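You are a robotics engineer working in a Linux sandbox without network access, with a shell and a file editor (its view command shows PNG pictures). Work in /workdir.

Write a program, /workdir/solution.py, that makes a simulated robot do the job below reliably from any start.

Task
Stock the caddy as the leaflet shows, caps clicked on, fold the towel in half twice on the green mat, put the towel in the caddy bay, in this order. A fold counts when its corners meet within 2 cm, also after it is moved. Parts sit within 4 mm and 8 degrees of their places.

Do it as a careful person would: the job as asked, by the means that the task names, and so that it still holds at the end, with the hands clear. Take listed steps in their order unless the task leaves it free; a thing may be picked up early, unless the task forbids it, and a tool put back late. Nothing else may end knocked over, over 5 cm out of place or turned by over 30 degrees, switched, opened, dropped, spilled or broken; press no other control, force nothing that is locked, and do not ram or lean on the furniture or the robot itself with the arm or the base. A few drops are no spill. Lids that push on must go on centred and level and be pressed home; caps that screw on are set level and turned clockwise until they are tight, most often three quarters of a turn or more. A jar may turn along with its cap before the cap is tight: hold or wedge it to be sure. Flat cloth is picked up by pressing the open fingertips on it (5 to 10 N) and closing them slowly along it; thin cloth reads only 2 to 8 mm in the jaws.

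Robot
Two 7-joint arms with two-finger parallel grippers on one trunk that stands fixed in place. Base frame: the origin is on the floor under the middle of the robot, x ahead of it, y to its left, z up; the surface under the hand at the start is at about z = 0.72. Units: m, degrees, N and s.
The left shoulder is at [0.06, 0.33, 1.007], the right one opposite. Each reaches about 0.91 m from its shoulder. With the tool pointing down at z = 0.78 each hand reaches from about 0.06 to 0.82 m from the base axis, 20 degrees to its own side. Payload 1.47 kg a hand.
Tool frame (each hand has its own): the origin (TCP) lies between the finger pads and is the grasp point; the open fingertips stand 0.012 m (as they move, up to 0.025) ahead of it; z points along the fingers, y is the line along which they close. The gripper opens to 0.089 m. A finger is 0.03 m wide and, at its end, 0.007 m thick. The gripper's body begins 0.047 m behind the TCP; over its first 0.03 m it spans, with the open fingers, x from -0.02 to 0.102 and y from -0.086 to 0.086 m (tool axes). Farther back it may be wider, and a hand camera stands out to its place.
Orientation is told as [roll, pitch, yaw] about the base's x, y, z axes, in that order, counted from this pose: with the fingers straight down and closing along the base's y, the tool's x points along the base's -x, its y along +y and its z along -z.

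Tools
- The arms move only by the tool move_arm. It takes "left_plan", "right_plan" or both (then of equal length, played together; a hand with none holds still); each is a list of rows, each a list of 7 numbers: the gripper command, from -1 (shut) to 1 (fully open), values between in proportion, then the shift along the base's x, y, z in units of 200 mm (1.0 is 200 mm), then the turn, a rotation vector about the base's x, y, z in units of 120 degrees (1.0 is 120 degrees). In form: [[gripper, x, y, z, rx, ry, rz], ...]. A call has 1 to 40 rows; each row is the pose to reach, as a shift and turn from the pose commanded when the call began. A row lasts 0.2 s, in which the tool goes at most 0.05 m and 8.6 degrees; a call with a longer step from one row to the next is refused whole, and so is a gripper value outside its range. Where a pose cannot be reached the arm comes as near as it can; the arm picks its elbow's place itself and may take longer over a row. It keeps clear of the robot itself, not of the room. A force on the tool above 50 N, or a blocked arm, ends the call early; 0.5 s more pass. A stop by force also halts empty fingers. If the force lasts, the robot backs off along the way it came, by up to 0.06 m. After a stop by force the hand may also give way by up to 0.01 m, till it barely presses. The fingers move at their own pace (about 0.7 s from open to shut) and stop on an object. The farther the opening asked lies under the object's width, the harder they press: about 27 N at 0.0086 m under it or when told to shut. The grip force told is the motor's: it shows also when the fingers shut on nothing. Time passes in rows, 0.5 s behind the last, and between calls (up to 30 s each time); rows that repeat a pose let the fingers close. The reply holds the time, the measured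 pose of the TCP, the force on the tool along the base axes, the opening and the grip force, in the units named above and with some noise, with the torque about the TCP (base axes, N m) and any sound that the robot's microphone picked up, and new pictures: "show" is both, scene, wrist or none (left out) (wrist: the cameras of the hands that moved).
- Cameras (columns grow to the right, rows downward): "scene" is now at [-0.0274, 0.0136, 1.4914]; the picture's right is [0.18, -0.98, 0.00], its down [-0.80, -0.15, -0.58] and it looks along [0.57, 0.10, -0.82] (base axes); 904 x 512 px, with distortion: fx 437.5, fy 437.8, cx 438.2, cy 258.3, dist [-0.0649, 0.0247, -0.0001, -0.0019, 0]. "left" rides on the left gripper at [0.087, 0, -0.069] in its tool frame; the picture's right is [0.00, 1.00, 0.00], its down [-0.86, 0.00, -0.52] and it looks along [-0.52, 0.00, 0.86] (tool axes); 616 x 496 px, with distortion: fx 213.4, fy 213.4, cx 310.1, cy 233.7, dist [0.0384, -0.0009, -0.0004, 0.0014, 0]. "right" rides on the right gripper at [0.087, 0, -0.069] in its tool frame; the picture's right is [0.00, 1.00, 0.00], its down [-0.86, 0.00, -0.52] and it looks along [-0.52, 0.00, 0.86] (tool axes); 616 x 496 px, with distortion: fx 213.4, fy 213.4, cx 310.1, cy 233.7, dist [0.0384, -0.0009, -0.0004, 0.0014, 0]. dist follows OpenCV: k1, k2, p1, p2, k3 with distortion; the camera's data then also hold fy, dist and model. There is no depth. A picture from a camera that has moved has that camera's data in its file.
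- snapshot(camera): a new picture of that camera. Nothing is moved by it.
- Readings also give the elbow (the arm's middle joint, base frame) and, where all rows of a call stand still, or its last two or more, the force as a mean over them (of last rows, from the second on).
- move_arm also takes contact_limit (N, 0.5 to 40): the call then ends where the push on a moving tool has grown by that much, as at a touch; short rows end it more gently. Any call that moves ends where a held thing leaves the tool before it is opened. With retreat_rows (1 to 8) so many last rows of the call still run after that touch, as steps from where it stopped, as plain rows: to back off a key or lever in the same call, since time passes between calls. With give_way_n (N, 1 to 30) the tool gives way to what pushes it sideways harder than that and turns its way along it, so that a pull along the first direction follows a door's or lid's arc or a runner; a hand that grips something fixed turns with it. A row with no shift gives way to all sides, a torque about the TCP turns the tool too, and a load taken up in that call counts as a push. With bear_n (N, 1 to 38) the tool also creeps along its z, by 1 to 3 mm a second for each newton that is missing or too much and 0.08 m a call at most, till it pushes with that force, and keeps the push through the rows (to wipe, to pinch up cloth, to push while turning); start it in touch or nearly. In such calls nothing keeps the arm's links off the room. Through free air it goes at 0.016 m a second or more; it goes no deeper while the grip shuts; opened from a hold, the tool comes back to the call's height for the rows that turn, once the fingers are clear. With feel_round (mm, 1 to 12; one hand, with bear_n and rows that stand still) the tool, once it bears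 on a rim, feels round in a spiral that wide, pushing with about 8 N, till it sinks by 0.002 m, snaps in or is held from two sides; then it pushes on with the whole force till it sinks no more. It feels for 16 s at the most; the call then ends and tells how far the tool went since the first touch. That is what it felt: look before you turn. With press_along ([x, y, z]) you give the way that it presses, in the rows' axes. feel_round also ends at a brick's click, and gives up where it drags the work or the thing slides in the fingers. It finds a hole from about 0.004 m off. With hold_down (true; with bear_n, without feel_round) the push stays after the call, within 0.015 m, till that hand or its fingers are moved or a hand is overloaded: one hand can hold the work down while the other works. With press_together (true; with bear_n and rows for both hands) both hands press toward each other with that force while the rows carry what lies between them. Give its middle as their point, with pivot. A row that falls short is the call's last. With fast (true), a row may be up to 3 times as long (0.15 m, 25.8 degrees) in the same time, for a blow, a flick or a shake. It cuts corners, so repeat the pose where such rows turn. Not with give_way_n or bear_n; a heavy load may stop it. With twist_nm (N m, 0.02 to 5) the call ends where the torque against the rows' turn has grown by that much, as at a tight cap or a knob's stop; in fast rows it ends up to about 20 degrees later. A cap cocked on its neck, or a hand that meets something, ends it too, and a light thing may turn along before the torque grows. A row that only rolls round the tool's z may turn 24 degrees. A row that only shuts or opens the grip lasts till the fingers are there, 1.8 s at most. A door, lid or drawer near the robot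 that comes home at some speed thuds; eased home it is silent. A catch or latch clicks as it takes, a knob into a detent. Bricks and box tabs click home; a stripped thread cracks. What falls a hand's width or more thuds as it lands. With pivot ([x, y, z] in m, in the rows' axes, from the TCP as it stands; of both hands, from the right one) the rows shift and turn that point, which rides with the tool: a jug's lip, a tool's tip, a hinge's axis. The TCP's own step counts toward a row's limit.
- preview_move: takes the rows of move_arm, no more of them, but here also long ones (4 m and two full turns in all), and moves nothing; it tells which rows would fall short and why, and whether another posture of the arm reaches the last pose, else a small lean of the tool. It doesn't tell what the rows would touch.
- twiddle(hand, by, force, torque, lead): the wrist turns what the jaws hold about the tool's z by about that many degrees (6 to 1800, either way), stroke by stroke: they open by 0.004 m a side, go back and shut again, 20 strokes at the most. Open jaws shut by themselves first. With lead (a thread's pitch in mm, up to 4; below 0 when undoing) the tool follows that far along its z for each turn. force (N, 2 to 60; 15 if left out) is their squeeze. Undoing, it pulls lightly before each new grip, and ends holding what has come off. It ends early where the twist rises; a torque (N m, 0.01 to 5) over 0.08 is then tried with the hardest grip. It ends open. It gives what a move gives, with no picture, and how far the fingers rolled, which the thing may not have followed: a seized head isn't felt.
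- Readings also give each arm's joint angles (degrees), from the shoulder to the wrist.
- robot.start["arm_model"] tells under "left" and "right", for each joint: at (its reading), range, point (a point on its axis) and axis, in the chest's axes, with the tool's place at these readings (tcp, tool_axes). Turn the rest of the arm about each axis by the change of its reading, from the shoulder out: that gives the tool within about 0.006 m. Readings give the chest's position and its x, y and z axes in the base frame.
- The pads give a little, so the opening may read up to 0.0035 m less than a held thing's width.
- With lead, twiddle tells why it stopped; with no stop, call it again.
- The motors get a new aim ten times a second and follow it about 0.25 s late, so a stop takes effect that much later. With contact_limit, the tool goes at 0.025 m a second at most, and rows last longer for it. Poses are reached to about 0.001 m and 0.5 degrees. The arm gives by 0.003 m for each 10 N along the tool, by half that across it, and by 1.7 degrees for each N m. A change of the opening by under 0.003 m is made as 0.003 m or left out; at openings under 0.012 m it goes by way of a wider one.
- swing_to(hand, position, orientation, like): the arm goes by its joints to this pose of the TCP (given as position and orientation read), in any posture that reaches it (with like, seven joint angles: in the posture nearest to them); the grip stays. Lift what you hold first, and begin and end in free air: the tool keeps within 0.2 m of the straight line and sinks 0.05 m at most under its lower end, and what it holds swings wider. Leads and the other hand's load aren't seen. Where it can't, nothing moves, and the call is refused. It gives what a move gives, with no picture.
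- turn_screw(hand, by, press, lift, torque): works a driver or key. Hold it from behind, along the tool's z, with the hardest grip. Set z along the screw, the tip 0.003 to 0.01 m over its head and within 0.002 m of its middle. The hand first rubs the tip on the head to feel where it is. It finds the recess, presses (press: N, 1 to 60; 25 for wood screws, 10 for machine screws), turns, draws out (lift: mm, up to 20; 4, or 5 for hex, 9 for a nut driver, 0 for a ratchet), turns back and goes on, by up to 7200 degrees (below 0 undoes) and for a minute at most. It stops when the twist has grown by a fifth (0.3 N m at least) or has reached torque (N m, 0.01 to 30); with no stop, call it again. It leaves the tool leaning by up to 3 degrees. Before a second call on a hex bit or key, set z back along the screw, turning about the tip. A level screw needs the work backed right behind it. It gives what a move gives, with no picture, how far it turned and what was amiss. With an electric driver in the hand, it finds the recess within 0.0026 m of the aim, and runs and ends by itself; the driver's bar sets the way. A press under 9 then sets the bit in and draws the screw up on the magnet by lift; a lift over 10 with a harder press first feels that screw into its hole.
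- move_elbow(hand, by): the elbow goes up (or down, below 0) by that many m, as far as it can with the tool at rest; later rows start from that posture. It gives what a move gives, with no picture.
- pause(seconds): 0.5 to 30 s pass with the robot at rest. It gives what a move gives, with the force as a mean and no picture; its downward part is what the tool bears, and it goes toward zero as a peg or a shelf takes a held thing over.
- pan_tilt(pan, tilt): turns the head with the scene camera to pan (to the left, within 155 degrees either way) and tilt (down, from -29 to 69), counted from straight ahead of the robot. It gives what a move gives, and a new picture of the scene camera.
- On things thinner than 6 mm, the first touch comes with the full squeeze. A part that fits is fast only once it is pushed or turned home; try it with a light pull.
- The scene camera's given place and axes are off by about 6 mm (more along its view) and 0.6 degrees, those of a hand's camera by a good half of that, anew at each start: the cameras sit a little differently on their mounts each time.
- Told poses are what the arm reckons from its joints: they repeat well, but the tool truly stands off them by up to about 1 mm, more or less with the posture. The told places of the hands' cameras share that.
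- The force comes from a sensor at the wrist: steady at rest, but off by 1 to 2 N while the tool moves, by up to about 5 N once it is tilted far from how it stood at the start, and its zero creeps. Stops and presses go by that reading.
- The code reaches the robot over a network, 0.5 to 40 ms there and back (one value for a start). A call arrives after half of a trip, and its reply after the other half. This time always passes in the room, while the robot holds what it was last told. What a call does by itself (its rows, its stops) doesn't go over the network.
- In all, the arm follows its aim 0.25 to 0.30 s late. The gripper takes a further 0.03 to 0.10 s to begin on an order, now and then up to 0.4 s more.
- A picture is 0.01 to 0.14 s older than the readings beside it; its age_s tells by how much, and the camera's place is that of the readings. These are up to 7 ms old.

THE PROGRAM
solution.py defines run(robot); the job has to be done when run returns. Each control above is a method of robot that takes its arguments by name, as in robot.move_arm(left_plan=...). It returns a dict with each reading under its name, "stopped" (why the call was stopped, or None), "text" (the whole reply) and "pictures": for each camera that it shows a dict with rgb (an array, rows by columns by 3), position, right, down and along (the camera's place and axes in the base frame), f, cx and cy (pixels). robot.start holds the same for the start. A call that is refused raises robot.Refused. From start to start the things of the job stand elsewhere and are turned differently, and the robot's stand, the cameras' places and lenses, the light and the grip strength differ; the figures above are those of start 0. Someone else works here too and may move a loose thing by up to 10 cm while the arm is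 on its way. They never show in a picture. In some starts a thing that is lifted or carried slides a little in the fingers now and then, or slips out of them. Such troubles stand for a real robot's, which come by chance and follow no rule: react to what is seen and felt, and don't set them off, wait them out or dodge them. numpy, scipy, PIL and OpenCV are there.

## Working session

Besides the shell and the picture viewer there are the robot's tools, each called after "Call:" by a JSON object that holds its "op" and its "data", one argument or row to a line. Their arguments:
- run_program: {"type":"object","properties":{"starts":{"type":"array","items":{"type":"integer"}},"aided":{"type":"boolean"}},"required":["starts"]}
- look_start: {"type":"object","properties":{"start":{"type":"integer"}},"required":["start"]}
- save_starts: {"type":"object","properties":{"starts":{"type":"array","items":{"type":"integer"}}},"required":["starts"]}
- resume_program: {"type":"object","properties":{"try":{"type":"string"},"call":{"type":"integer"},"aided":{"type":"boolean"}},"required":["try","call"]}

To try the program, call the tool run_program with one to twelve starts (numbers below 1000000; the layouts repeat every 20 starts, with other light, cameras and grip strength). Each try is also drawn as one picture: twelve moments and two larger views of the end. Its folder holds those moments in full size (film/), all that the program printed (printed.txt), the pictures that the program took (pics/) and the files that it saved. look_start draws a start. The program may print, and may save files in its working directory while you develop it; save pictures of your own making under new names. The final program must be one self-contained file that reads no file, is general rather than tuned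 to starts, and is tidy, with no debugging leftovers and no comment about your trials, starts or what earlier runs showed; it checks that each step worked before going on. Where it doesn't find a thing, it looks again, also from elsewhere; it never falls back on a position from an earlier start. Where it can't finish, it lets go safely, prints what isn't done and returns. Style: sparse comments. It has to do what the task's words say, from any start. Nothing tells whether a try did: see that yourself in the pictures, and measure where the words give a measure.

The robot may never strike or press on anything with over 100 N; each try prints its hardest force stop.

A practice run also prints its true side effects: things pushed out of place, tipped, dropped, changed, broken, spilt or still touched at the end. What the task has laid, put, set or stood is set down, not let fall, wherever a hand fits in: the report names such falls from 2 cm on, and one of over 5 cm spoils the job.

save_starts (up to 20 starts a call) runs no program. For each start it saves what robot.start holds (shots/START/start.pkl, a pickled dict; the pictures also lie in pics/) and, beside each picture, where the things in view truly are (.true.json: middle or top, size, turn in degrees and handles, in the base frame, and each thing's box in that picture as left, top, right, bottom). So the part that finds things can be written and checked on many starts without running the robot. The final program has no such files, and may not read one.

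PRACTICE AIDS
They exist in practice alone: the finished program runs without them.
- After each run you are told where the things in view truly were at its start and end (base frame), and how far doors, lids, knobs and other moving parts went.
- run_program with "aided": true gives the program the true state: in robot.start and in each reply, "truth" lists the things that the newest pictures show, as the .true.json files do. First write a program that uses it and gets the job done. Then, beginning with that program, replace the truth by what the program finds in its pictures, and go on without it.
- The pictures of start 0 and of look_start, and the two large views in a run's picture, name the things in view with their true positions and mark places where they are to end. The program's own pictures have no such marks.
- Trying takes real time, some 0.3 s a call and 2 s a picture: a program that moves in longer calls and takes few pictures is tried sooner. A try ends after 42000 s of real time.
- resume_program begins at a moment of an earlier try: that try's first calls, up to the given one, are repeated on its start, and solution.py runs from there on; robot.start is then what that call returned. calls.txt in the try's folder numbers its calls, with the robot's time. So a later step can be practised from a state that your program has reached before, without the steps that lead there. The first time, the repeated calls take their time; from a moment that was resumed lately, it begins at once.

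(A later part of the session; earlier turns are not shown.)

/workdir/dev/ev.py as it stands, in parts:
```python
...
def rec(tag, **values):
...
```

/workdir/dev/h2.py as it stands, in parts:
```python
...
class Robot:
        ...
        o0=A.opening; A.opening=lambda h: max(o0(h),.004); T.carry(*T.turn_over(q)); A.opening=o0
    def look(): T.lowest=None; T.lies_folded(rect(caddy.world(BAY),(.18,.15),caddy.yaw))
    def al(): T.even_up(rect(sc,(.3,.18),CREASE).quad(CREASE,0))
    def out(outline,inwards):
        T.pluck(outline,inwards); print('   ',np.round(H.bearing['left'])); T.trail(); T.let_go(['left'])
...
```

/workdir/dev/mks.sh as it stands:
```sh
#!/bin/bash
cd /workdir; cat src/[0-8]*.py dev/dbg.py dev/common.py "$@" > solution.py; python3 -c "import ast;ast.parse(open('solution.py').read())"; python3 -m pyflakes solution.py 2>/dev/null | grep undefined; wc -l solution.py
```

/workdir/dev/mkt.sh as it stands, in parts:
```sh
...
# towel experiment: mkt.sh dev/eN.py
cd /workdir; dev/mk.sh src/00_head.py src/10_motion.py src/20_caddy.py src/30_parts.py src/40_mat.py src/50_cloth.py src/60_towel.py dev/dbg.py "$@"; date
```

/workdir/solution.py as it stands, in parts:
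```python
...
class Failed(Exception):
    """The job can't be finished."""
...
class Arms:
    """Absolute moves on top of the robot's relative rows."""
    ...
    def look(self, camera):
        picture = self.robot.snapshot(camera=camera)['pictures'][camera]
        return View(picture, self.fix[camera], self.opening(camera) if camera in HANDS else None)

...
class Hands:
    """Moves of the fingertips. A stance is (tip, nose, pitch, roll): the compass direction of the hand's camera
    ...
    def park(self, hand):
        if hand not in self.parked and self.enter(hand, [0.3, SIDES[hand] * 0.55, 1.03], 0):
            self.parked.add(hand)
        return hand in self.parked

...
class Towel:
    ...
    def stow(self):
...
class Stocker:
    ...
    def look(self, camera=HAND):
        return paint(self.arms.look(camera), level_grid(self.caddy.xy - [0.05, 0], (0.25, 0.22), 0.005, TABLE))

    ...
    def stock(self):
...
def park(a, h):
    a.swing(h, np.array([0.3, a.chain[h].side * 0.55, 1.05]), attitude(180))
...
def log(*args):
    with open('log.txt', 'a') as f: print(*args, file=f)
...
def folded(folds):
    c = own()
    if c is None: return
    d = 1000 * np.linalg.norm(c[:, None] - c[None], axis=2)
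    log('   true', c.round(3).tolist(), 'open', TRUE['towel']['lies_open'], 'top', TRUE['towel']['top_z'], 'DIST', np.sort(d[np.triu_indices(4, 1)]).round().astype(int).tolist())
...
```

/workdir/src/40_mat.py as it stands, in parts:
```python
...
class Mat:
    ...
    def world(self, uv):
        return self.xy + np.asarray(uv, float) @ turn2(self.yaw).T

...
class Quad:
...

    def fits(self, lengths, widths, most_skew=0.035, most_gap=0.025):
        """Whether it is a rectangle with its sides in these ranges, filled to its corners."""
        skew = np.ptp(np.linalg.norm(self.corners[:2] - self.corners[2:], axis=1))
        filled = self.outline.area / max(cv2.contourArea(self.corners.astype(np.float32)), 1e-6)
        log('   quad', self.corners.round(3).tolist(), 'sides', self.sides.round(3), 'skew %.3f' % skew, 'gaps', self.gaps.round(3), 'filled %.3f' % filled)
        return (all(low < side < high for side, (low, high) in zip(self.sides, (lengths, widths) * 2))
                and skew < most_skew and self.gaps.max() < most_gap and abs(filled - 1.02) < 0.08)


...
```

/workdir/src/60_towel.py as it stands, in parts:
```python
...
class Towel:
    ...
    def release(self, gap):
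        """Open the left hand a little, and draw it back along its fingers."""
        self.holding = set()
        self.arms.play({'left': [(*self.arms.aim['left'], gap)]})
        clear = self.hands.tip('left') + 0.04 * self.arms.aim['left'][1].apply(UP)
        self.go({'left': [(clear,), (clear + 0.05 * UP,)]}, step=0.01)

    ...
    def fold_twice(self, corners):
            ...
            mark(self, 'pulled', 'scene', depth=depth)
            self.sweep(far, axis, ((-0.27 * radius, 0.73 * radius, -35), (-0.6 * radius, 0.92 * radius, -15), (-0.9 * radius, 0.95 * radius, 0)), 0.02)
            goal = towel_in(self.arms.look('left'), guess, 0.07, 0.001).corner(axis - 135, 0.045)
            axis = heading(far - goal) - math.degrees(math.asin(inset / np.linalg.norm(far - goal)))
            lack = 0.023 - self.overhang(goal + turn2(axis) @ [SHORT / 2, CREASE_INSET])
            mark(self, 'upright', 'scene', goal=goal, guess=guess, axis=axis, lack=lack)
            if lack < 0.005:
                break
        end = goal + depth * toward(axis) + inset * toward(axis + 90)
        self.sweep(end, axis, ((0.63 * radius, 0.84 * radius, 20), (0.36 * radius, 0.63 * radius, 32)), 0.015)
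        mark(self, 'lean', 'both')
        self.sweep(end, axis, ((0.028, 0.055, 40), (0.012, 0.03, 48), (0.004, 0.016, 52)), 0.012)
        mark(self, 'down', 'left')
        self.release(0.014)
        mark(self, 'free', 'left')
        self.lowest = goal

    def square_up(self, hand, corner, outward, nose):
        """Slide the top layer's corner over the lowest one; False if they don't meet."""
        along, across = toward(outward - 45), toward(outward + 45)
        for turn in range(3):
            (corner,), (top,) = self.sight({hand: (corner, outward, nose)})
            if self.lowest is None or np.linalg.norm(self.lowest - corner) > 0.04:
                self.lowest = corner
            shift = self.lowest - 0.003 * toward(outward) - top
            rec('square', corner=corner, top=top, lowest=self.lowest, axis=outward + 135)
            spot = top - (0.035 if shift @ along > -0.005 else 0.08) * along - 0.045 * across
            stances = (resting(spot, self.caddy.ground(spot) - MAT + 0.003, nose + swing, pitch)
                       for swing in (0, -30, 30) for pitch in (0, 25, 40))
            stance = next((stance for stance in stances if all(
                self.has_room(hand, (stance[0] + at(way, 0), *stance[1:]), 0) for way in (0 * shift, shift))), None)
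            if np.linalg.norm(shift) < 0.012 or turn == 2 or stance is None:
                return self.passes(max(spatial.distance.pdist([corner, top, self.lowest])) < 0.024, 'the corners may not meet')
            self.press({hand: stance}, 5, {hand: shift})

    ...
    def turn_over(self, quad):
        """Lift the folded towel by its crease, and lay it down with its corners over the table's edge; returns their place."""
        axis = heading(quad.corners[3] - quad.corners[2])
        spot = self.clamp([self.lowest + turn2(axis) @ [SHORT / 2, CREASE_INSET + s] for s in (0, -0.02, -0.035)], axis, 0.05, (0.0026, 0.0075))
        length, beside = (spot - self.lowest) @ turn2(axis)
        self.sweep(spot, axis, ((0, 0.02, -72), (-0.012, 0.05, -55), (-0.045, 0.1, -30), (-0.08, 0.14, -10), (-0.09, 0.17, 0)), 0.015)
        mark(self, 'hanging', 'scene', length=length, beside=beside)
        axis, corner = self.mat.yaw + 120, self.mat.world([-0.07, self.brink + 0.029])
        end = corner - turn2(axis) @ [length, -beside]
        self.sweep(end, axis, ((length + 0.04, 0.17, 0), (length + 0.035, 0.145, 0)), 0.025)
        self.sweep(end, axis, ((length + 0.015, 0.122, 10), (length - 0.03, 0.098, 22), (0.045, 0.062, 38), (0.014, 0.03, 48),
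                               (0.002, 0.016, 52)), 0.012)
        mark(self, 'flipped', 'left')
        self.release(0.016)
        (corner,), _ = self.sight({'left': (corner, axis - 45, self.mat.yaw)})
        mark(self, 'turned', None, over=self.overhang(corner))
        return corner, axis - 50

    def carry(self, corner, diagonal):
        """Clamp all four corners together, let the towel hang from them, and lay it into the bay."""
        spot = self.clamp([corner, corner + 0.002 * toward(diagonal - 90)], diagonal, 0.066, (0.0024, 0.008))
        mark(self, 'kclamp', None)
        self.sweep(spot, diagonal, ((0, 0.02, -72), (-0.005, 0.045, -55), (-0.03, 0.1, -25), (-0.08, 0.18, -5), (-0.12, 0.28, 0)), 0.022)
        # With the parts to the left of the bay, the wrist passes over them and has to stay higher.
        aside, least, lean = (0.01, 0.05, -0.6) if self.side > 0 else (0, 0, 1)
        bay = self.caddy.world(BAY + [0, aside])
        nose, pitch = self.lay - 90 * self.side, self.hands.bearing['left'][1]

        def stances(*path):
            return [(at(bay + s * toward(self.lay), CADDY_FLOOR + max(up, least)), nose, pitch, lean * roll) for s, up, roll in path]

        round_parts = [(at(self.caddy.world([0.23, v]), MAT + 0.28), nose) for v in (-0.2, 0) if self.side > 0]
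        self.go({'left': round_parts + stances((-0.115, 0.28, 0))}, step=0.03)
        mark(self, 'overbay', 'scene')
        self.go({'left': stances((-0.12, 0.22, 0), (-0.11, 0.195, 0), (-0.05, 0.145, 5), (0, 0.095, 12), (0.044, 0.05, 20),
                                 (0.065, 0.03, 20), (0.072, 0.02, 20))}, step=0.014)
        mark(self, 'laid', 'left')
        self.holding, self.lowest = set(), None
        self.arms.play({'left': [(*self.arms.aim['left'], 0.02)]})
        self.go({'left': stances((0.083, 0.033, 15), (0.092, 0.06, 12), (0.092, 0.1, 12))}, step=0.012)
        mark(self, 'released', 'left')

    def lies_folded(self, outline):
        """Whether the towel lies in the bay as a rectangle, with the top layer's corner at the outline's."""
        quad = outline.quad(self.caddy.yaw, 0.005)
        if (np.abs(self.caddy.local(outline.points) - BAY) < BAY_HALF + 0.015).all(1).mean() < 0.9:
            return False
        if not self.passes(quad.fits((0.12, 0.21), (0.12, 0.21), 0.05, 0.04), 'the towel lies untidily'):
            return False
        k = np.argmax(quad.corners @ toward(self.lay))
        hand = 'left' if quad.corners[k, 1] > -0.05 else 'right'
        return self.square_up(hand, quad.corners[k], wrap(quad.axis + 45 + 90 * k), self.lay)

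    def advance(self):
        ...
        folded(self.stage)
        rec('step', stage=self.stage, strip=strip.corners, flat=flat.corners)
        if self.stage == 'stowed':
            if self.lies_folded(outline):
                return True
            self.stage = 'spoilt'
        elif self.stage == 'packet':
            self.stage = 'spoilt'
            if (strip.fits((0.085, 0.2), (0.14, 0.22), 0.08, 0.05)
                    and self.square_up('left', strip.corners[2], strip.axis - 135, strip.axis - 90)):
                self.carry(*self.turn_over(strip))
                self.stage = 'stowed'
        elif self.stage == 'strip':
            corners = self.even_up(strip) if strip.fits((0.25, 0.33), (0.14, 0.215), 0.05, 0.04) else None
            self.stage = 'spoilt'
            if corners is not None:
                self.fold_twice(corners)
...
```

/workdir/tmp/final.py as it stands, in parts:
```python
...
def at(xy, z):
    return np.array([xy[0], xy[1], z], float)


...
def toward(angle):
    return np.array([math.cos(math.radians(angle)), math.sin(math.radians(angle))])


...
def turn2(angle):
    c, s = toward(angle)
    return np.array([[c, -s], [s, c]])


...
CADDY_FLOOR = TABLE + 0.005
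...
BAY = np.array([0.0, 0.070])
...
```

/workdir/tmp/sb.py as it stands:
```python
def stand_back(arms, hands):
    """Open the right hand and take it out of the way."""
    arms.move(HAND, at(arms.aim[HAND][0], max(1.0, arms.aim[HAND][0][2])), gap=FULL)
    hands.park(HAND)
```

```bash
cd /workdir && for s in 400 402 403 405 409 411 414 417; do sed -n '/STEP.*stowed/,$p' runs/057_start$s/log.txt | grep -E "quad" | sed "s/.*sides/$s sides/"; done; echo; grep -h -A2 "STEP.*strip" runs/057_start*/log.txt | grep quad | sed 's/.*sides/sides/'; echo;  grep -h -A2 "STEP.*packet" runs/057_start*/log.txt | grep quad | sed 's/.*sides/sides/'; echo; for s in 400 402 403 404 405 409 410 411 414 417; do grep -B12 "STEP.*strip" runs/057_start$s/log.txt | grep quad | tail -1| sed 's/.*sides/sides/'; done; sed -n 75,145p src/40_mat.py; cat dev/e56.py
```

```text
400 sides [0.153 0.179 0.139 0.14 ] skew 0.007 gaps [0.015 0.016 0.007 0.001] filled 1.023
402 sides [0.102 0.182 0.181 0.172] skew 0.023 gaps [0.01  0.001 0.021 0.006] filled 0.998
403 sides [0.154 0.173 0.145 0.181] skew 0.001 gaps [0.006 0.008 0.003 0.001] filled 1.043
405 sides [0.132 0.139 0.149 0.178] skew 0.004 gaps [0.02  0.01  0.002 0.004] filled 0.968
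409 sides [0.172 0.165 0.184 0.114] skew 0.044 gaps [0.006 0.002 0.016 0.007] filled 0.998
411 sides [0.155 0.176 0.139 0.176] skew 0.010 gaps [0.002 0.009 0.002 0.001] filled 1.066
414 sides [0.163 0.18  0.136 0.152] skew 0.015 gaps [0.009 0.013 0.01  0.001] filled 1.019
417 sides [0.134 0.168 0.15  0.164] skew 0.009 gaps [0.007 0.008 0.006 0.005] filled 0.992

sides [0.285 0.176 0.305 0.168] skew 0.013 gaps [0.01  0.002 0.02  0.002] filled 1.027
sides [0.295 0.18  0.291 0.158] skew 0.017 gaps [0.    0.009 0.001 0.008] filled 1.018
sides [0.283 0.165 0.293 0.152] skew 0.008 gaps [0.001 0.005 0.006 0.007] filled 1.035
sides [0.29  0.171 0.294 0.152] skew 0.008 gaps [0.002 0.014 0.009 0.006] filled 1.016
sides [0.291 0.176 0.312 0.179] skew 0.035 gaps [0.    0.016 0.001 0.022] filled 1.001
sides [0.286 0.162 0.292 0.176] skew 0.011 gaps [0.004 0.009 0.003 0.006] filled 1.036
sides [0.293 0.175 0.297 0.175] skew 0.017 gaps [0.001 0.014 0.    0.011] filled 1.016
sides [0.288 0.185 0.296 0.164] skew 0.011 gaps [0.005 0.006 0.018 0.008] filled 1.011
sides [0.29  0.166 0.302 0.16 ] skew 0.012 gaps [0.    0.004 0.003 0.007] filled 1.017
sides [0.29  0.175 0.305 0.171] skew 0.020 gaps [0.001 0.011 0.002 0.016] filled 1.009

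sides [0.134 0.17  0.134 0.17 ] skew 0.000 gaps [0.    0.002 0.004 0.   ] filled 1.077
sides [0.118 0.173 0.136 0.174] skew 0.016 gaps [0.    0.009 0.002 0.001] filled 1.078
sides [0.116 0.167 0.135 0.175] skew 0.010 gaps [0.    0.005 0.001 0.001] filled 1.089
sides [0.122 0.171 0.125 0.166] skew 0.004 gaps [0.001 0.006 0.005 0.001] filled 1.108
sides [0.136 0.17  0.122 0.173] skew 0.007 gaps [0.003 0.007 0.001 0.001] filled 1.054
sides [0.149 0.169 0.124 0.173] skew 0.000 gaps [0.009 0.004 0.001 0.001] filled 1.048
sides [0.121 0.171 0.142 0.177] skew 0.013 gaps [0.    0.007 0.003 0.001] filled 1.125
sides [0.131 0.172 0.134 0.173] skew 0.018 gaps [0.    0.009 0.    0.001] filled 1.041
sides [0.134 0.157 0.139 0.159] skew 0.009 gaps [0.001 0.006 0.002 0.001] filled 1.069
sides [0.138 0.17  0.126 0.172] skew 0.001 gaps [0.002 0.004 0.002 0.001] filled 1.058

sides [0.347 0.289 0.337 0.288] skew 0.019 gaps [0.009 0.005 0.007 0.002] filled 0.992
sides [0.358 0.282 0.329 0.293] skew 0.044 gaps [0.006 0.019 0.007 0.007] filled 0.988
sides [0.35  0.285 0.335 0.292] skew 0.029 gaps [0.004 0.007 0.003 0.005] filled 1.004
sides [0.345 0.294 0.346 0.29 ] skew 0.013 gaps [0.004 0.015 0.009 0.015] filled 0.989
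sides [0.364 0.287 0.307 0.299] skew 0.058 gaps [0.004 0.016 0.007 0.009] filled 0.987
sides [0.343 0.277 0.35  0.297] skew 0.012 gaps [0.009 0.    0.009 0.007] filled 0.994
sides [0.358 0.285 0.317 0.293] skew 0.039 gaps [0.005 0.017 0.008 0.008] filled 0.997
sides [0.353 0.271 0.329 0.3  ] skew 0.022 gaps [0.008 0.013 0.009 0.012] filled 0.980
sides [0.346 0.285 0.354 0.288] skew 0.011 gaps [0.008 0.005 0.009 0.005] filled 0.995
sides [0.348 0.273 0.338 0.292] skew 0.026 gaps [0.006 0.008 0.001 0.006] filled 1.009
                                  for view in seen]

    def misfit(values, rims):
        mat, fixed = unpack(values)
        errors = [(mat.local(view.on_level(pixels, MAT)[:, :2]) * normals).sum(1) - np.abs(normals) @ mat.half
                  for view, (pixels, normals) in zip(fixed, rims) if len(pixels)]
        return np.concatenate([*errors, (values - prior) / spread * 0.001])

    state = prior
    for reach in (0.03, 0.012, 0.005, 0.003):
        mat, fixed = unpack(state)
        rims = [mat_rims(view, mat, reach) for view in fixed]
        state = optimize.least_squares(misfit, state, args=(rims,), loss='cauchy', f_scale=reach / 4, x_scale=spread,
                                       max_nfev=15).x
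    return Mat(*state[:5]), dict(zip(views, state[5:].reshape(-1, 6)))


def towel_in(view, centre, half, cell, z=MAT + 0.002):
    grid = level_grid(centre, half, cell, z)
    mask = (view.sample(yellow_map(view), grid) > 0.5) & in_sight(view, view.project(grid))
    return Outline(grid[largest_patch(ndimage.binary_opening(mask))][:, :2], cell, view.pos - z * UP)


class Outline:
    """The points of a level that the towel covers, as seen from eye (with its height over that level)."""

    def __init__(self, points, cell, eye):
        if len(points) * cell ** 2 < 2e-4:
            raise Missed('the towel is not where it was')
        self.points, self.cell, self.eye = points, cell, eye
        self.area = len(points) * cell ** 2

    def near(self, point, radius):
        return self.points[np.linalg.norm(self.points - point, axis=1) < radius]

    def angle(self, tip):
        """The angle that the cloth fills round a point."""
        return 360 * len(self.near(tip, 0.04)) * self.cell ** 2 / (math.pi * 0.04 ** 2)

    def tip(self, inward):
        """The outermost point against a compass direction, and the direction in which the cloth lies from it."""
        points = self.points
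        for _ in range(2):
            depth = points @ toward(inward)
            tip = points[depth < depth.min() + 0.004].mean(0)
            tip += toward(inward) * (depth.min() - tip @ toward(inward))
            points = self.near(tip, 0.045)
            inward += np.clip(wrap(heading(points.mean(0) - tip) - inward), -20, 20) if len(points) else 0
        return tip, inward

    def corner(self, outward, window):
        """The corner of the box round the last stretch of cloth toward a compass direction."""
        axes = turn2(outward - 45)
        coords = self.points @ axes
        return axes @ coords[(coords > coords[coords.sum(1).argmax()] - window).all(1)].max(0)

    def quad(self, axis, thick):
        """The figure of four straight edges that fits a towel so thick, lying roughly along a compass direction."""
        axis += (cv2.minAreaRect(self.points.astype(np.float32))[2] - axis + 45) % 90 - 45
        lines = []
        for normal in (axis + turn for turn in (0, 90, 180, 270)):
            out, along = (self.points @ turn2(normal)).T
            bins = np.linspace(*(along.min() + np.ptp(along) * np.array([0.12, 0.88])), 13)
            rim = [out[(along >= a) & (along < b)].max(initial=out.min()) for a, b in zip(bins, bins[1:])]
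            slope, offset = stats.siegelslopes(rim, (bins[1:] + bins[:-1]) / 2)
            offset -= thick * max(0, offset + slope * bins[6] - self.eye[:2] @ toward(normal)) / self.eye[2]
            lines.append((*(toward(normal) - np.clip(slope, -0.5, 0.5) * toward(normal + 90)),
                          offset + (slope - np.clip(slope, -0.5, 0.5)) * bins[6]))
        return Quad(np.array([np.linalg.solve(both[:, :2], both[:, 2]) for both in np.stack([lines, np.roll(lines, -1, 0)], 1)]), self)



UNTIL = [850]
_opp = Towel.opposite_corners
def _opposite(self, doubled):
    if self.arms.reply['time_s'] > UNTIL[0]: raise Failed('time')
    return _opp(self, doubled)
Towel.opposite_corners = _opposite
_trail = Towel.trail
def _trail2(self):
    if self.arms.reply['time_s'] > 1080: raise Failed('time')
    return _trail(self)
Towel.trail = _trail2
_rake = Towel.rake
def _rake2(self, tip):
    new = _rake(self, tip)
    log('  RAKE', self.arms.reply['time_s'], mm(new[0] - tip[0]), nearest(new[0]), np.sort(mm(np.linalg.norm(own()[:, :2] - new[0], axis=1))) if own() is not None else '')
    rec('rake', old=tip, new=new)
    return new
Towel.rake = _rake2
_short = Towel.short_edge
def _short2(self):
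    if TRUE.get('again'): raise Failed('reopened')
    return _short(self)
Towel.short_edge = _short2
_adv2 = Towel.advance
def _advance2(self):
    if self.arms.reply['time_s'] > 1200: raise Failed('time')
    done = _adv2(self)
    if done and self.arms.reply['time_s'] < 850:
        self.withdraw(); self.arms.look('scene'); log('DONE', self.arms.reply['time_s']); folded(2); rec('done')
        TRUE['again'] = True; self.stage = 'spoilt'; UNTIL[0] = 1000
        return False
    return done
Towel.advance = _advance2

def run(robot):
    a = Arms(robot); H = Hands(a)
    H.park('left')
    S = Stocker(a, H)
    try:
        S.stock()
    except Failed as e:
        print('FAILED', e); log('FAILED', e)
    except Exception:
        log(traceback.format_exc()); print('CRASH in stock')
    log('STOCKED', a.reply['time_s'])
    stand_back(a, H)
    try:
        Towel(a, H, S.caddy, list(S.bodies.values())).stow()
        log('DONE')
    except Failed as e:
        log('FAILED', e)
    except Exception:
        log(traceback.format_exc()); print('CRASH in towel')
    a.look('scene'); log('END', a.reply['time_s']); folded(2)
```

```bash
cd /workdir && cp src/60_towel.py tmp/60_v18.py && python3 - <<'E'
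p='src/40_mat.py'; s=open(p).read()
s=s.replace("def fits(self, lengths, widths, most_skew=0.035, most_gap=0.025):","def fits(self, lengths, widths, most_skew, most_gap, most_filled=1.1):")
s=s.replace("and abs(filled - 1.02) < 0.08)","and 0.94 < filled < most_filled)")
open(p,'w').write(s)
p='src/60_towel.py'; s=open(p).read()
s=s.replace("strip.fits((0.085, 0.2), (0.14, 0.22), 0.08, 0.05)","strip.fits((0.085, 0.2), (0.14, 0.22), 0.08, 0.05, 1.25)")
s=s.replace("quad.fits((0.12, 0.21), (0.12, 0.21), 0.05, 0.04)","quad.fits((0.09, 0.21), (0.11, 0.21), 0.06, 0.04, 1.2)")
s=s.replace("        end = goal + depth * toward(axis) + inset * toward(axis + 90)\n","        # The upper layers fall back a little when the towel is carried, so they are laid that much farther out.\n        end = goal + turn2(axis) @ [depth - 0.002, inset - 0.006]\n")
s=s.replace("for s in (0, -0.02, -0.035)]","for s in (0, 0.014, -0.012)]")
s=s.replace("if self.lowest is None or np.linalg.norm(self.lowest - corner) > 0.04:","if self.stage == 'stowed' or np.linalg.norm(self.lowest - corner) > 0.04:")
s=s.replace("self.holding, self.lowest = set(), None","self.holding = set()")
s=s.replace("if np.linalg.norm(shift) < 0.012 or turn == 2","if np.linalg.norm(shift) < 0.011 or turn == 2")
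s=s.replace("self.lowest])) < 0.024,","self.lowest])) < 0.021,")
s=s.replace("""        aside, least, lean = (0.01, 0.05, -0.6) if self.side > 0 else (0, 0, 1)
        bay = self.caddy.world(BAY + [0, aside])
""","""        reach, least, tilt = (RE, LE, TI) if self.side > 0 else (1, 0, 1)
        bay = self.caddy.world(BAY + [0, AS*(self.side>0)])
""")
s=s.replace("return [(at(bay + s * toward(self.lay), CADDY_FLOOR + max(up, least)), nose, pitch, lean * roll) for s, up, roll in path]","return [(at(bay + min(s, reach * s) * toward(self.lay), CADDY_FLOOR + max(up, least)), nose, pitch, tilt * roll)\n                    for s, up, roll in path]")
open(p,'w').write(s)
E
cd dev; sed -i 's/def look(): T.lowest=None;/def look(): T.stage="stowed";/' h2.py harness.py; for a in "RE=.75;LE=.035;TI=-.7;AS=0" "RE=.7;LE=.04;TI=-.7;AS=0" "RE=.7;LE=.04;TI=-1;AS=0" "RE=.7;LE=.04;TI=-.8;AS=0.008" "RE=.6;LE=.045;TI=-1;AS=0.005"; do echo $a; python3 h2.py "STEPS='carry'" "$a" 9; done
```

```text
RE=.75;LE=.035;TI=-.7;AS=0
 9 carry   t 76 table   11 hand  222 arm  359 part   -8 caddy   29 j7  86 j4  52 ik   0 j6  76 tiltl  86 tiltr   0 table@l[-5, 7, 3] part@l[11,-47,4][('can', 34, 61, 25, [0.604, -0.09, 0.935]), ('red cap', 25, 52, 25, [0.604, -0.09, 0.935]), ('blue cap', 10, 74, 29, [0.642, -0.119, 0.908]), ('swab tube', 11, 115, 29, [0.642, -0.119, 0.908])] caddy@l[12,-46,4]
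      ease (4, [-3, -56, 31]) (2, [10, -46, 6])
RE=.7;LE=.04;TI=-.7;AS=0
 9 carry   t 76 table   11 hand  222 arm  359 part   -5 caddy   33 j7  86 j4  52 ik   0 j6  76 tiltl  86 tiltr   0 table@l[-5, 7, 3] part@l[10,-47,4][('can', 36, 64, 25, [0.602, -0.092, 0.94]), ('red cap', 27, 55, 26, [0.612, -0.099, 0.933]), ('blue cap', 12, 79, 29, [0.64, -0.122, 0.913])]
      ease (4, [-3, -56, 31]) (1, [10, -46, 6])
RE=.7;LE=.04;TI=-1;AS=0
 9 carry   t 76 table   11 hand  222 arm  359 part   -3 caddy   32 j7  86 j4  51 ik   0 j6  76 tiltl  86 tiltr   0 table@l[-5, 7, 3] part@l[10,-47,4][('can', 34, 66, 25, [0.61, -0.081, 0.935]), ('red cap', 25, 57, 25, [0.61, -0.081, 0.935]), ('blue cap', 7, 73, 29, [0.647, -0.11, 0.907]), ('swab tube', 10, 112, 29, [0.647, -0.11, 0.907])]
      ease (4, [-3, -56, 31]) (3, [10, -46, 6])
RE=.7;LE=.04;TI=-.8;AS=0.008
 9 carry   t 76 table   11 hand  217 arm  354 part   -8 caddy   39 j7  86 j4  51 ik   0 j6  76 tiltl  86 tiltr   0 table@l[-5, 7, 3] part@l[10,-48,4][('can', 36, 61, 25, [0.602, -0.095, 0.936]), ('red cap', 27, 52, 25, [0.602, -0.095, 0.936])]
      ease (5, [-3, -57, 31]) (3, [10, -47, 6])
RE=.6;LE=.045;TI=-1;AS=0.005
 9 carry   t 76 table   11 hand  219 arm  356 part   -3 caddy   42 j7  86 j4  51 ik   0 j6  76 tiltl  86 tiltr   0 table@l[-5, 7, 3] part@l[9,-49,5][('can', 40, 66, 26, [0.607, -0.105, 0.938]), ('red cap', 32, 57, 26, [0.607, -0.105, 0.938])]
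      ease (4, [-3, -57, 31]) (3, [10, -47, 7])
```

```bash
cd /workdir && python3 - <<'E'
p='src/60_towel.py'; s=open(p).read()
s=s.replace("(RE, LE, TI) if self.side > 0","(0.65, 0.044, -0.9) if self.side > 0").replace("BAY + [0, AS*(self.side>0)]","BAY")
open(p,'w').write(s)
E
diff tmp/60_v18.py src/60_towel.py; cd dev; python3 h2.py "STEPS='carry,look,twice'" 9 2 14; cat ../tmp/sb.py; cat ../tmp/mock2b.py | head -60; cat common.py
```

```text
469c469,470
<         end = goal + depth * toward(axis) + inset * toward(axis + 90)
---
>         # The upper layers fall back a little when the towel is carried, so they are laid that much farther out.
>         end = goal + turn2(axis) @ [depth - 0.002, inset - 0.006]
483c484
<             if self.lowest is None or np.linalg.norm(self.lowest - corner) > 0.04:
---
>             if self.stage == 'stowed' or np.linalg.norm(self.lowest - corner) > 0.04:
492,493c493,494
<             if np.linalg.norm(shift) < 0.012 or turn == 2 or stance is None:
<                 return self.passes(max(spatial.distance.pdist([corner, top, self.lowest])) < 0.024, 'the corners may not meet')
---
>             if np.linalg.norm(shift) < 0.011 or turn == 2 or stance is None:
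>                 return self.passes(max(spatial.distance.pdist([corner, top, self.lowest])) < 0.021, 'the corners may not meet')
501c502
<         spot = self.clamp([self.lowest + turn2(axis) @ [SHORT / 2, CREASE_INSET + s] for s in (0, -0.02, -0.035)], axis, 0.05, (0.0026, 0.0075))
---
>         spot = self.clamp([self.lowest + turn2(axis) @ [SHORT / 2, CREASE_INSET + s] for s in (0, 0.014, -0.012)], axis, 0.05, (0.0026, 0.0075))
522,523c523,524
<         aside, least, lean = (0.01, 0.05, -0.6) if self.side > 0 else (0, 0, 1)
<         bay = self.caddy.world(BAY + [0, aside])
---
>         reach, least, tilt = (0.65, 0.044, -0.9) if self.side > 0 else (1, 0, 1)
>         bay = self.caddy.world(BAY)
527c528,529
<             return [(at(bay + s * toward(self.lay), CADDY_FLOOR + max(up, least)), nose, pitch, lean * roll) for s, up, roll in path]
---
>             return [(at(bay + min(s, reach * s) * toward(self.lay), CADDY_FLOOR + max(up, least)), nose, pitch, tilt * roll)
>                     for s, up, roll in path]
535c537
<         self.holding, self.lowest = set(), None
---
>         self.holding = set()
545c547
<         if not self.passes(quad.fits((0.12, 0.21), (0.12, 0.21), 0.05, 0.04), 'the towel lies untidily'):
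---
>         if not self.passes(quad.fits((0.09, 0.21), (0.11, 0.21), 0.06, 0.04, 1.2), 'the towel lies untidily'):
564c566
<             if (strip.fits((0.085, 0.2), (0.14, 0.22), 0.08, 0.05)
---
>             if (strip.fits((0.085, 0.2), (0.14, 0.22), 0.08, 0.05, 1.25)
 9 twice   t 44 table   11 hand  582 arm  523 part  156 caddy  172 j7  72 j4  49 ik   0 j6  72 tiltl  85 tiltr   0 table@l[-3, 9, 3]
      ease (1, [-1, 38, 6]) (0, [-3, 10, 5])
 9 look    t 24 table   42 hand  703 arm  523 part   40 caddy   42 j7  43 j4  78 ik   0 j6  40 tiltl   0 tiltr   0
 9 carry   t 76 table   11 hand  224 arm  359 part   -1 caddy   36 j7  86 j4  52 ik   0 j6  76 tiltl  86 tiltr   0 table@l[-5, 7, 3] part@l[10,-47,5][('can', 37, 68, 26, [0.615, -0.094, 0.934]), ('red cap', 28, 59, 26, [0.615, -0.094, 0.934]), ('blue cap', 11, 79, 29, [0.643, -0.116, 0.913])]
      ease (4, [-3, -56, 31]) (2, [10, -46, 7])
 2 twice   t 44 table   11 hand  573 arm  523 part  337 caddy  172 j7  73 j4  50 ik   0 j6  71 tiltl  85 tiltr   0 table@l[-3, 9, 3]
      ease (0, 0) (0, [-3, 10, 5])
 2 look    t 26 table   42 hand  591 arm  523 part   24 caddy   35 j7 150 j4  80 ik   0 j6  40 tiltl   0 tiltr   0 part@r[3,-37,1][]
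 2 carry   t 75 table   11 hand  331 arm  450 part   17 caddy   15 j7  85 j4  69 ik   0 j6  75 tiltl  86 tiltr   0 table@l[-5, 7, 3] part@l[3,-42,6][] caddy@l[3,-41,3]
      ease (0, 0) (0, [3, -40, 5])
14 twice   t 44 table   11 hand  508 arm  523 part  378 caddy  201 j7  73 j4  63 ik   0 j6  63 tiltl  85 tiltr   0 table@l[-3, 9, 3]
      ease (0, 0) (0, [-3, 10, 5])
14 look    t 24 table   42 hand  736 arm  523 part   32 caddy   37 j7 135 j4  73 ik   0 j6  40 tiltl   0 tiltr   0
14 carry   t 75 table   11 hand  257 arm  394 part   20 caddy    9 j7  78 j4  39 ik   0 j6  66 tiltl  86 tiltr   0 table@l[-5, 7, 3] part@l[2,-47,6][] caddy@l[4,-45,2]
      ease (16, [2, -45, 4]) (15, [3, -44, 5])
def stand_back(arms, hands):
    """Open the right hand and take it out of the way."""
    arms.move(HAND, at(arms.aim[HAND][0], max(1.0, arms.aim[HAND][0][2])), gap=FULL)
    hands.park(HAND)


# runs solution.py's stocking blind with ideal kinematics and ideal sight, to catch crashes
import sys,glob,json,pickle,numpy as np,os
from scipy.spatial.transform import Rotation as Rot
src=open('/workdir/dev/mock.py').read()
k=int(sys.argv[1]); G={}; exec(compile(open('/workdir/solution.py').read(),'solution.py','exec'),G)
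exec(src[src.index('class Robot'):src.index("os.chdir")].replace("        s.pics=","        #").replace("        s.shots=","        #"))
Robot.snapshot=lambda s,camera:{'pictures':{camera:s.start['pictures'][camera]}}
T={}
for f in glob.glob(f'/workdir/shots/{k}/pics/*.true.json'): T.update({t['name']:t for t in json.load(open(f))['things']})
S=G['Stocker']; c=T['cleaning caddy']
G['TRUE'].update({G['NAMES'].get(n,n):dict(t,t=0) for n,t in T.items()})
def survey(s): s.caddy=G['Caddy'](*c['centre'][:2],c['yaw']+90); s.hands.enter('right',[.5,-.2,.98],0)
def find(s): s.bodies.update({G['NAMES'][n]:G['Body'](G['NAMES'][n],G['at'](t['centre'],.72)) for n,t in T.items() if n in G['NAMES'] and G['NAMES'][n] not in s.placed})
def inspect(s,g): s.bodies[g.name]=g; return True
def push(s,l): s.arms.snaps+=1
S.survey,S.find_parts,S.confirm,S.inspect,S.push=survey,find,lambda s,b,r:b,inspect,push
G['Towel'].stow=lambda s:None
os.chdir('/workdir/tmp'); open('log.txt','w')
G['run'](Robot())

import traceback, os
_advance = Towel.advance
STATES = []
def _adv(self):
    STATES.append(dict(t=self.arms.reply['time_s'], mat=[*self.mat.xy, self.mat.yaw, *(2 * self.mat.half)], caddy=[*self.caddy.xy, self.caddy.yaw],
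                       fix={k: v.tolist() for k, v in self.arms.fix.items()}, stage=self.stage))
    pickle.dump(STATES, open('states.pkl', 'wb'))
    return _advance(self)
Towel.advance = _adv
def coin(n=2): return os.urandom(1)[0] % n
def towel_only(robot):
    a = Arms(robot); H = Hands(a)
    H.park('left')
    S = Stocker(a, H)
    S.survey()
    T = truth(robot.start); bodies = []
    for n, t in T.items():
        if n in NAMES: bodies.append(Body(NAMES[n], at(t['centre'], TABLE)))
    log('STOCKED', a.reply['time_s'])
    a.move('right', at(a.aim['right'][0], 1.0), gap=FULL)
    H.park('right')
    try:
        Towel(a, H, S.caddy, bodies).stow()
    except Failed as e:
        log('FAILED', e)
    except Exception:
        log(traceback.format_exc()); print('CRASH in towel')
    a.look('scene'); log('END', a.reply['time_s']); folded(2)
```

```bash
cd /workdir && cat > dev/e58.py <<'E'

T0 = [0]
_opp = Towel.opposite_corners
def _opposite(self, doubled):
    if self.arms.reply['time_s'] > 600: raise Failed('time')
    return _opp(self, doubled)
Towel.opposite_corners = _opposite
_trail = Towel.trail
def _trail2(self):
    if self.arms.reply['time_s'] > 680: raise Failed('time')
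    return _trail(self)
Towel.trail = _trail2
_adv2 = Towel.advance
def _advance2(self):
    t = self.arms.reply['time_s']
    if t > {'loose': 720, 'strip': 760, 'packet': 830, 'stowed': 950, 'spoilt': 560}[self.stage]: raise Failed('time ' + self.stage)
    done = _adv2(self)
    if done:
        log('DONE', self.arms.reply['time_s']); folded(2); rec('done')
    return done
Towel.advance = _advance2
def _lenient(self, good, flaw):
    if not good: log('   FLAW', flaw)
    return True
Towel.passes = _lenient

def run(robot):
    a = Arms(robot); H = Hands(a)
    H.park('left')
    S = Stocker(a, H)
    try:
        S.stock()
    except Failed as e:
        print('FAILED', e); log('FAILED', e)
    except Exception:
        log(traceback.format_exc()); print('CRASH in stock')
    log('STOCKED', a.reply['time_s'])
    stand_back(a, H)
    try:
        Towel(a, H, S.caddy, list(S.bodies.values())).stow()
    except Failed as e:
        log('FAILED', e)
    except Exception:
        log(traceback.format_exc()); print('CRASH in towel')
    a.look('scene'); log('END', a.reply['time_s']); folded(2)
E
dev/mks.sh dev/ev.py dev/e57.py; (timeout 200 python3 dev/mock4.py 9 | tail -3) ; dev/mks.sh tmp/sb.py dev/ev.py dev/e58.py; timeout 300 python3 tmp/mock2b.py 2 | tail; tail -8 tmp/log.txt | cut -c1-200; python3 -m pyflakes solution.py 2>/dev/null | head
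```

```text
2318 solution.py
STEP 249.80000000000013 packet
STEP 326.5000000000003 stowed

2333 solution.py
FAILED the can did not stay in its place
plan swab tube pitch 15 foot [-0.015  0.     0.069] -270 -255 [ 0.577 -0.23   0.725] [0. 0. 1.]
   foot over goal [ 0. -0. -8.]
   foot over goal [ 0. -0. -8.]
SEATS ['can', 'lid', 'red cap', 'green bottle', 'blue bottle', 'green cap', 'blue cap', 'remover', 'swab tube']
FAILED the can did not stay in its place
STOCKED 277.0
END 278.0
   true [[0.535, 0.346, 0.723], [0.598, 0.261, 0.76], [0.581, 0.204, 0.723], [0.371, 0.29, 0.723]] open 0.3 top 0.776 DIST [70, 112, 149, 173, 227, 232]
```

```bash
cd /workdir && sed "s/^def push(s,l): s.arms.snaps+=1/def push(s,l): s.arms.snaps+=1; s.jostled=True/" tmp/mock2b.py > tmp/mock2c.py && timeout 300 python3 tmp/mock2c.py 2 | tail -3; grep -E "followed|Trace|Error" tmp/log.txt | head -5
```

```text
FAILED the can did not stay in its place
  followed can [299.4 -240.7 5.5 tilt 0 OLD] [294.4 -243.3 5.5 tilt 0 OLD] 0.19
  followed green bottle [170.9 -182.4 5.0 tilt 0 OLD] [174.7 -186.2 5.0 tilt 0 OLD] 0.25
  followed blue bottle [254.4 -87.3 5.0 tilt 0 OLD] [258.0 -92.3 5.0 tilt 0 OLD] 0.28
  followed pot [285.8 -86.9 5.0 tilt 0 OLD] [280.2 -88.5 5.0 tilt 0 OLD] 0.21
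  followed can [299.4 -240.7 5.5 tilt 0 OLD] [294.4 -243.3 5.5 tilt 0 OLD] 0.19
```

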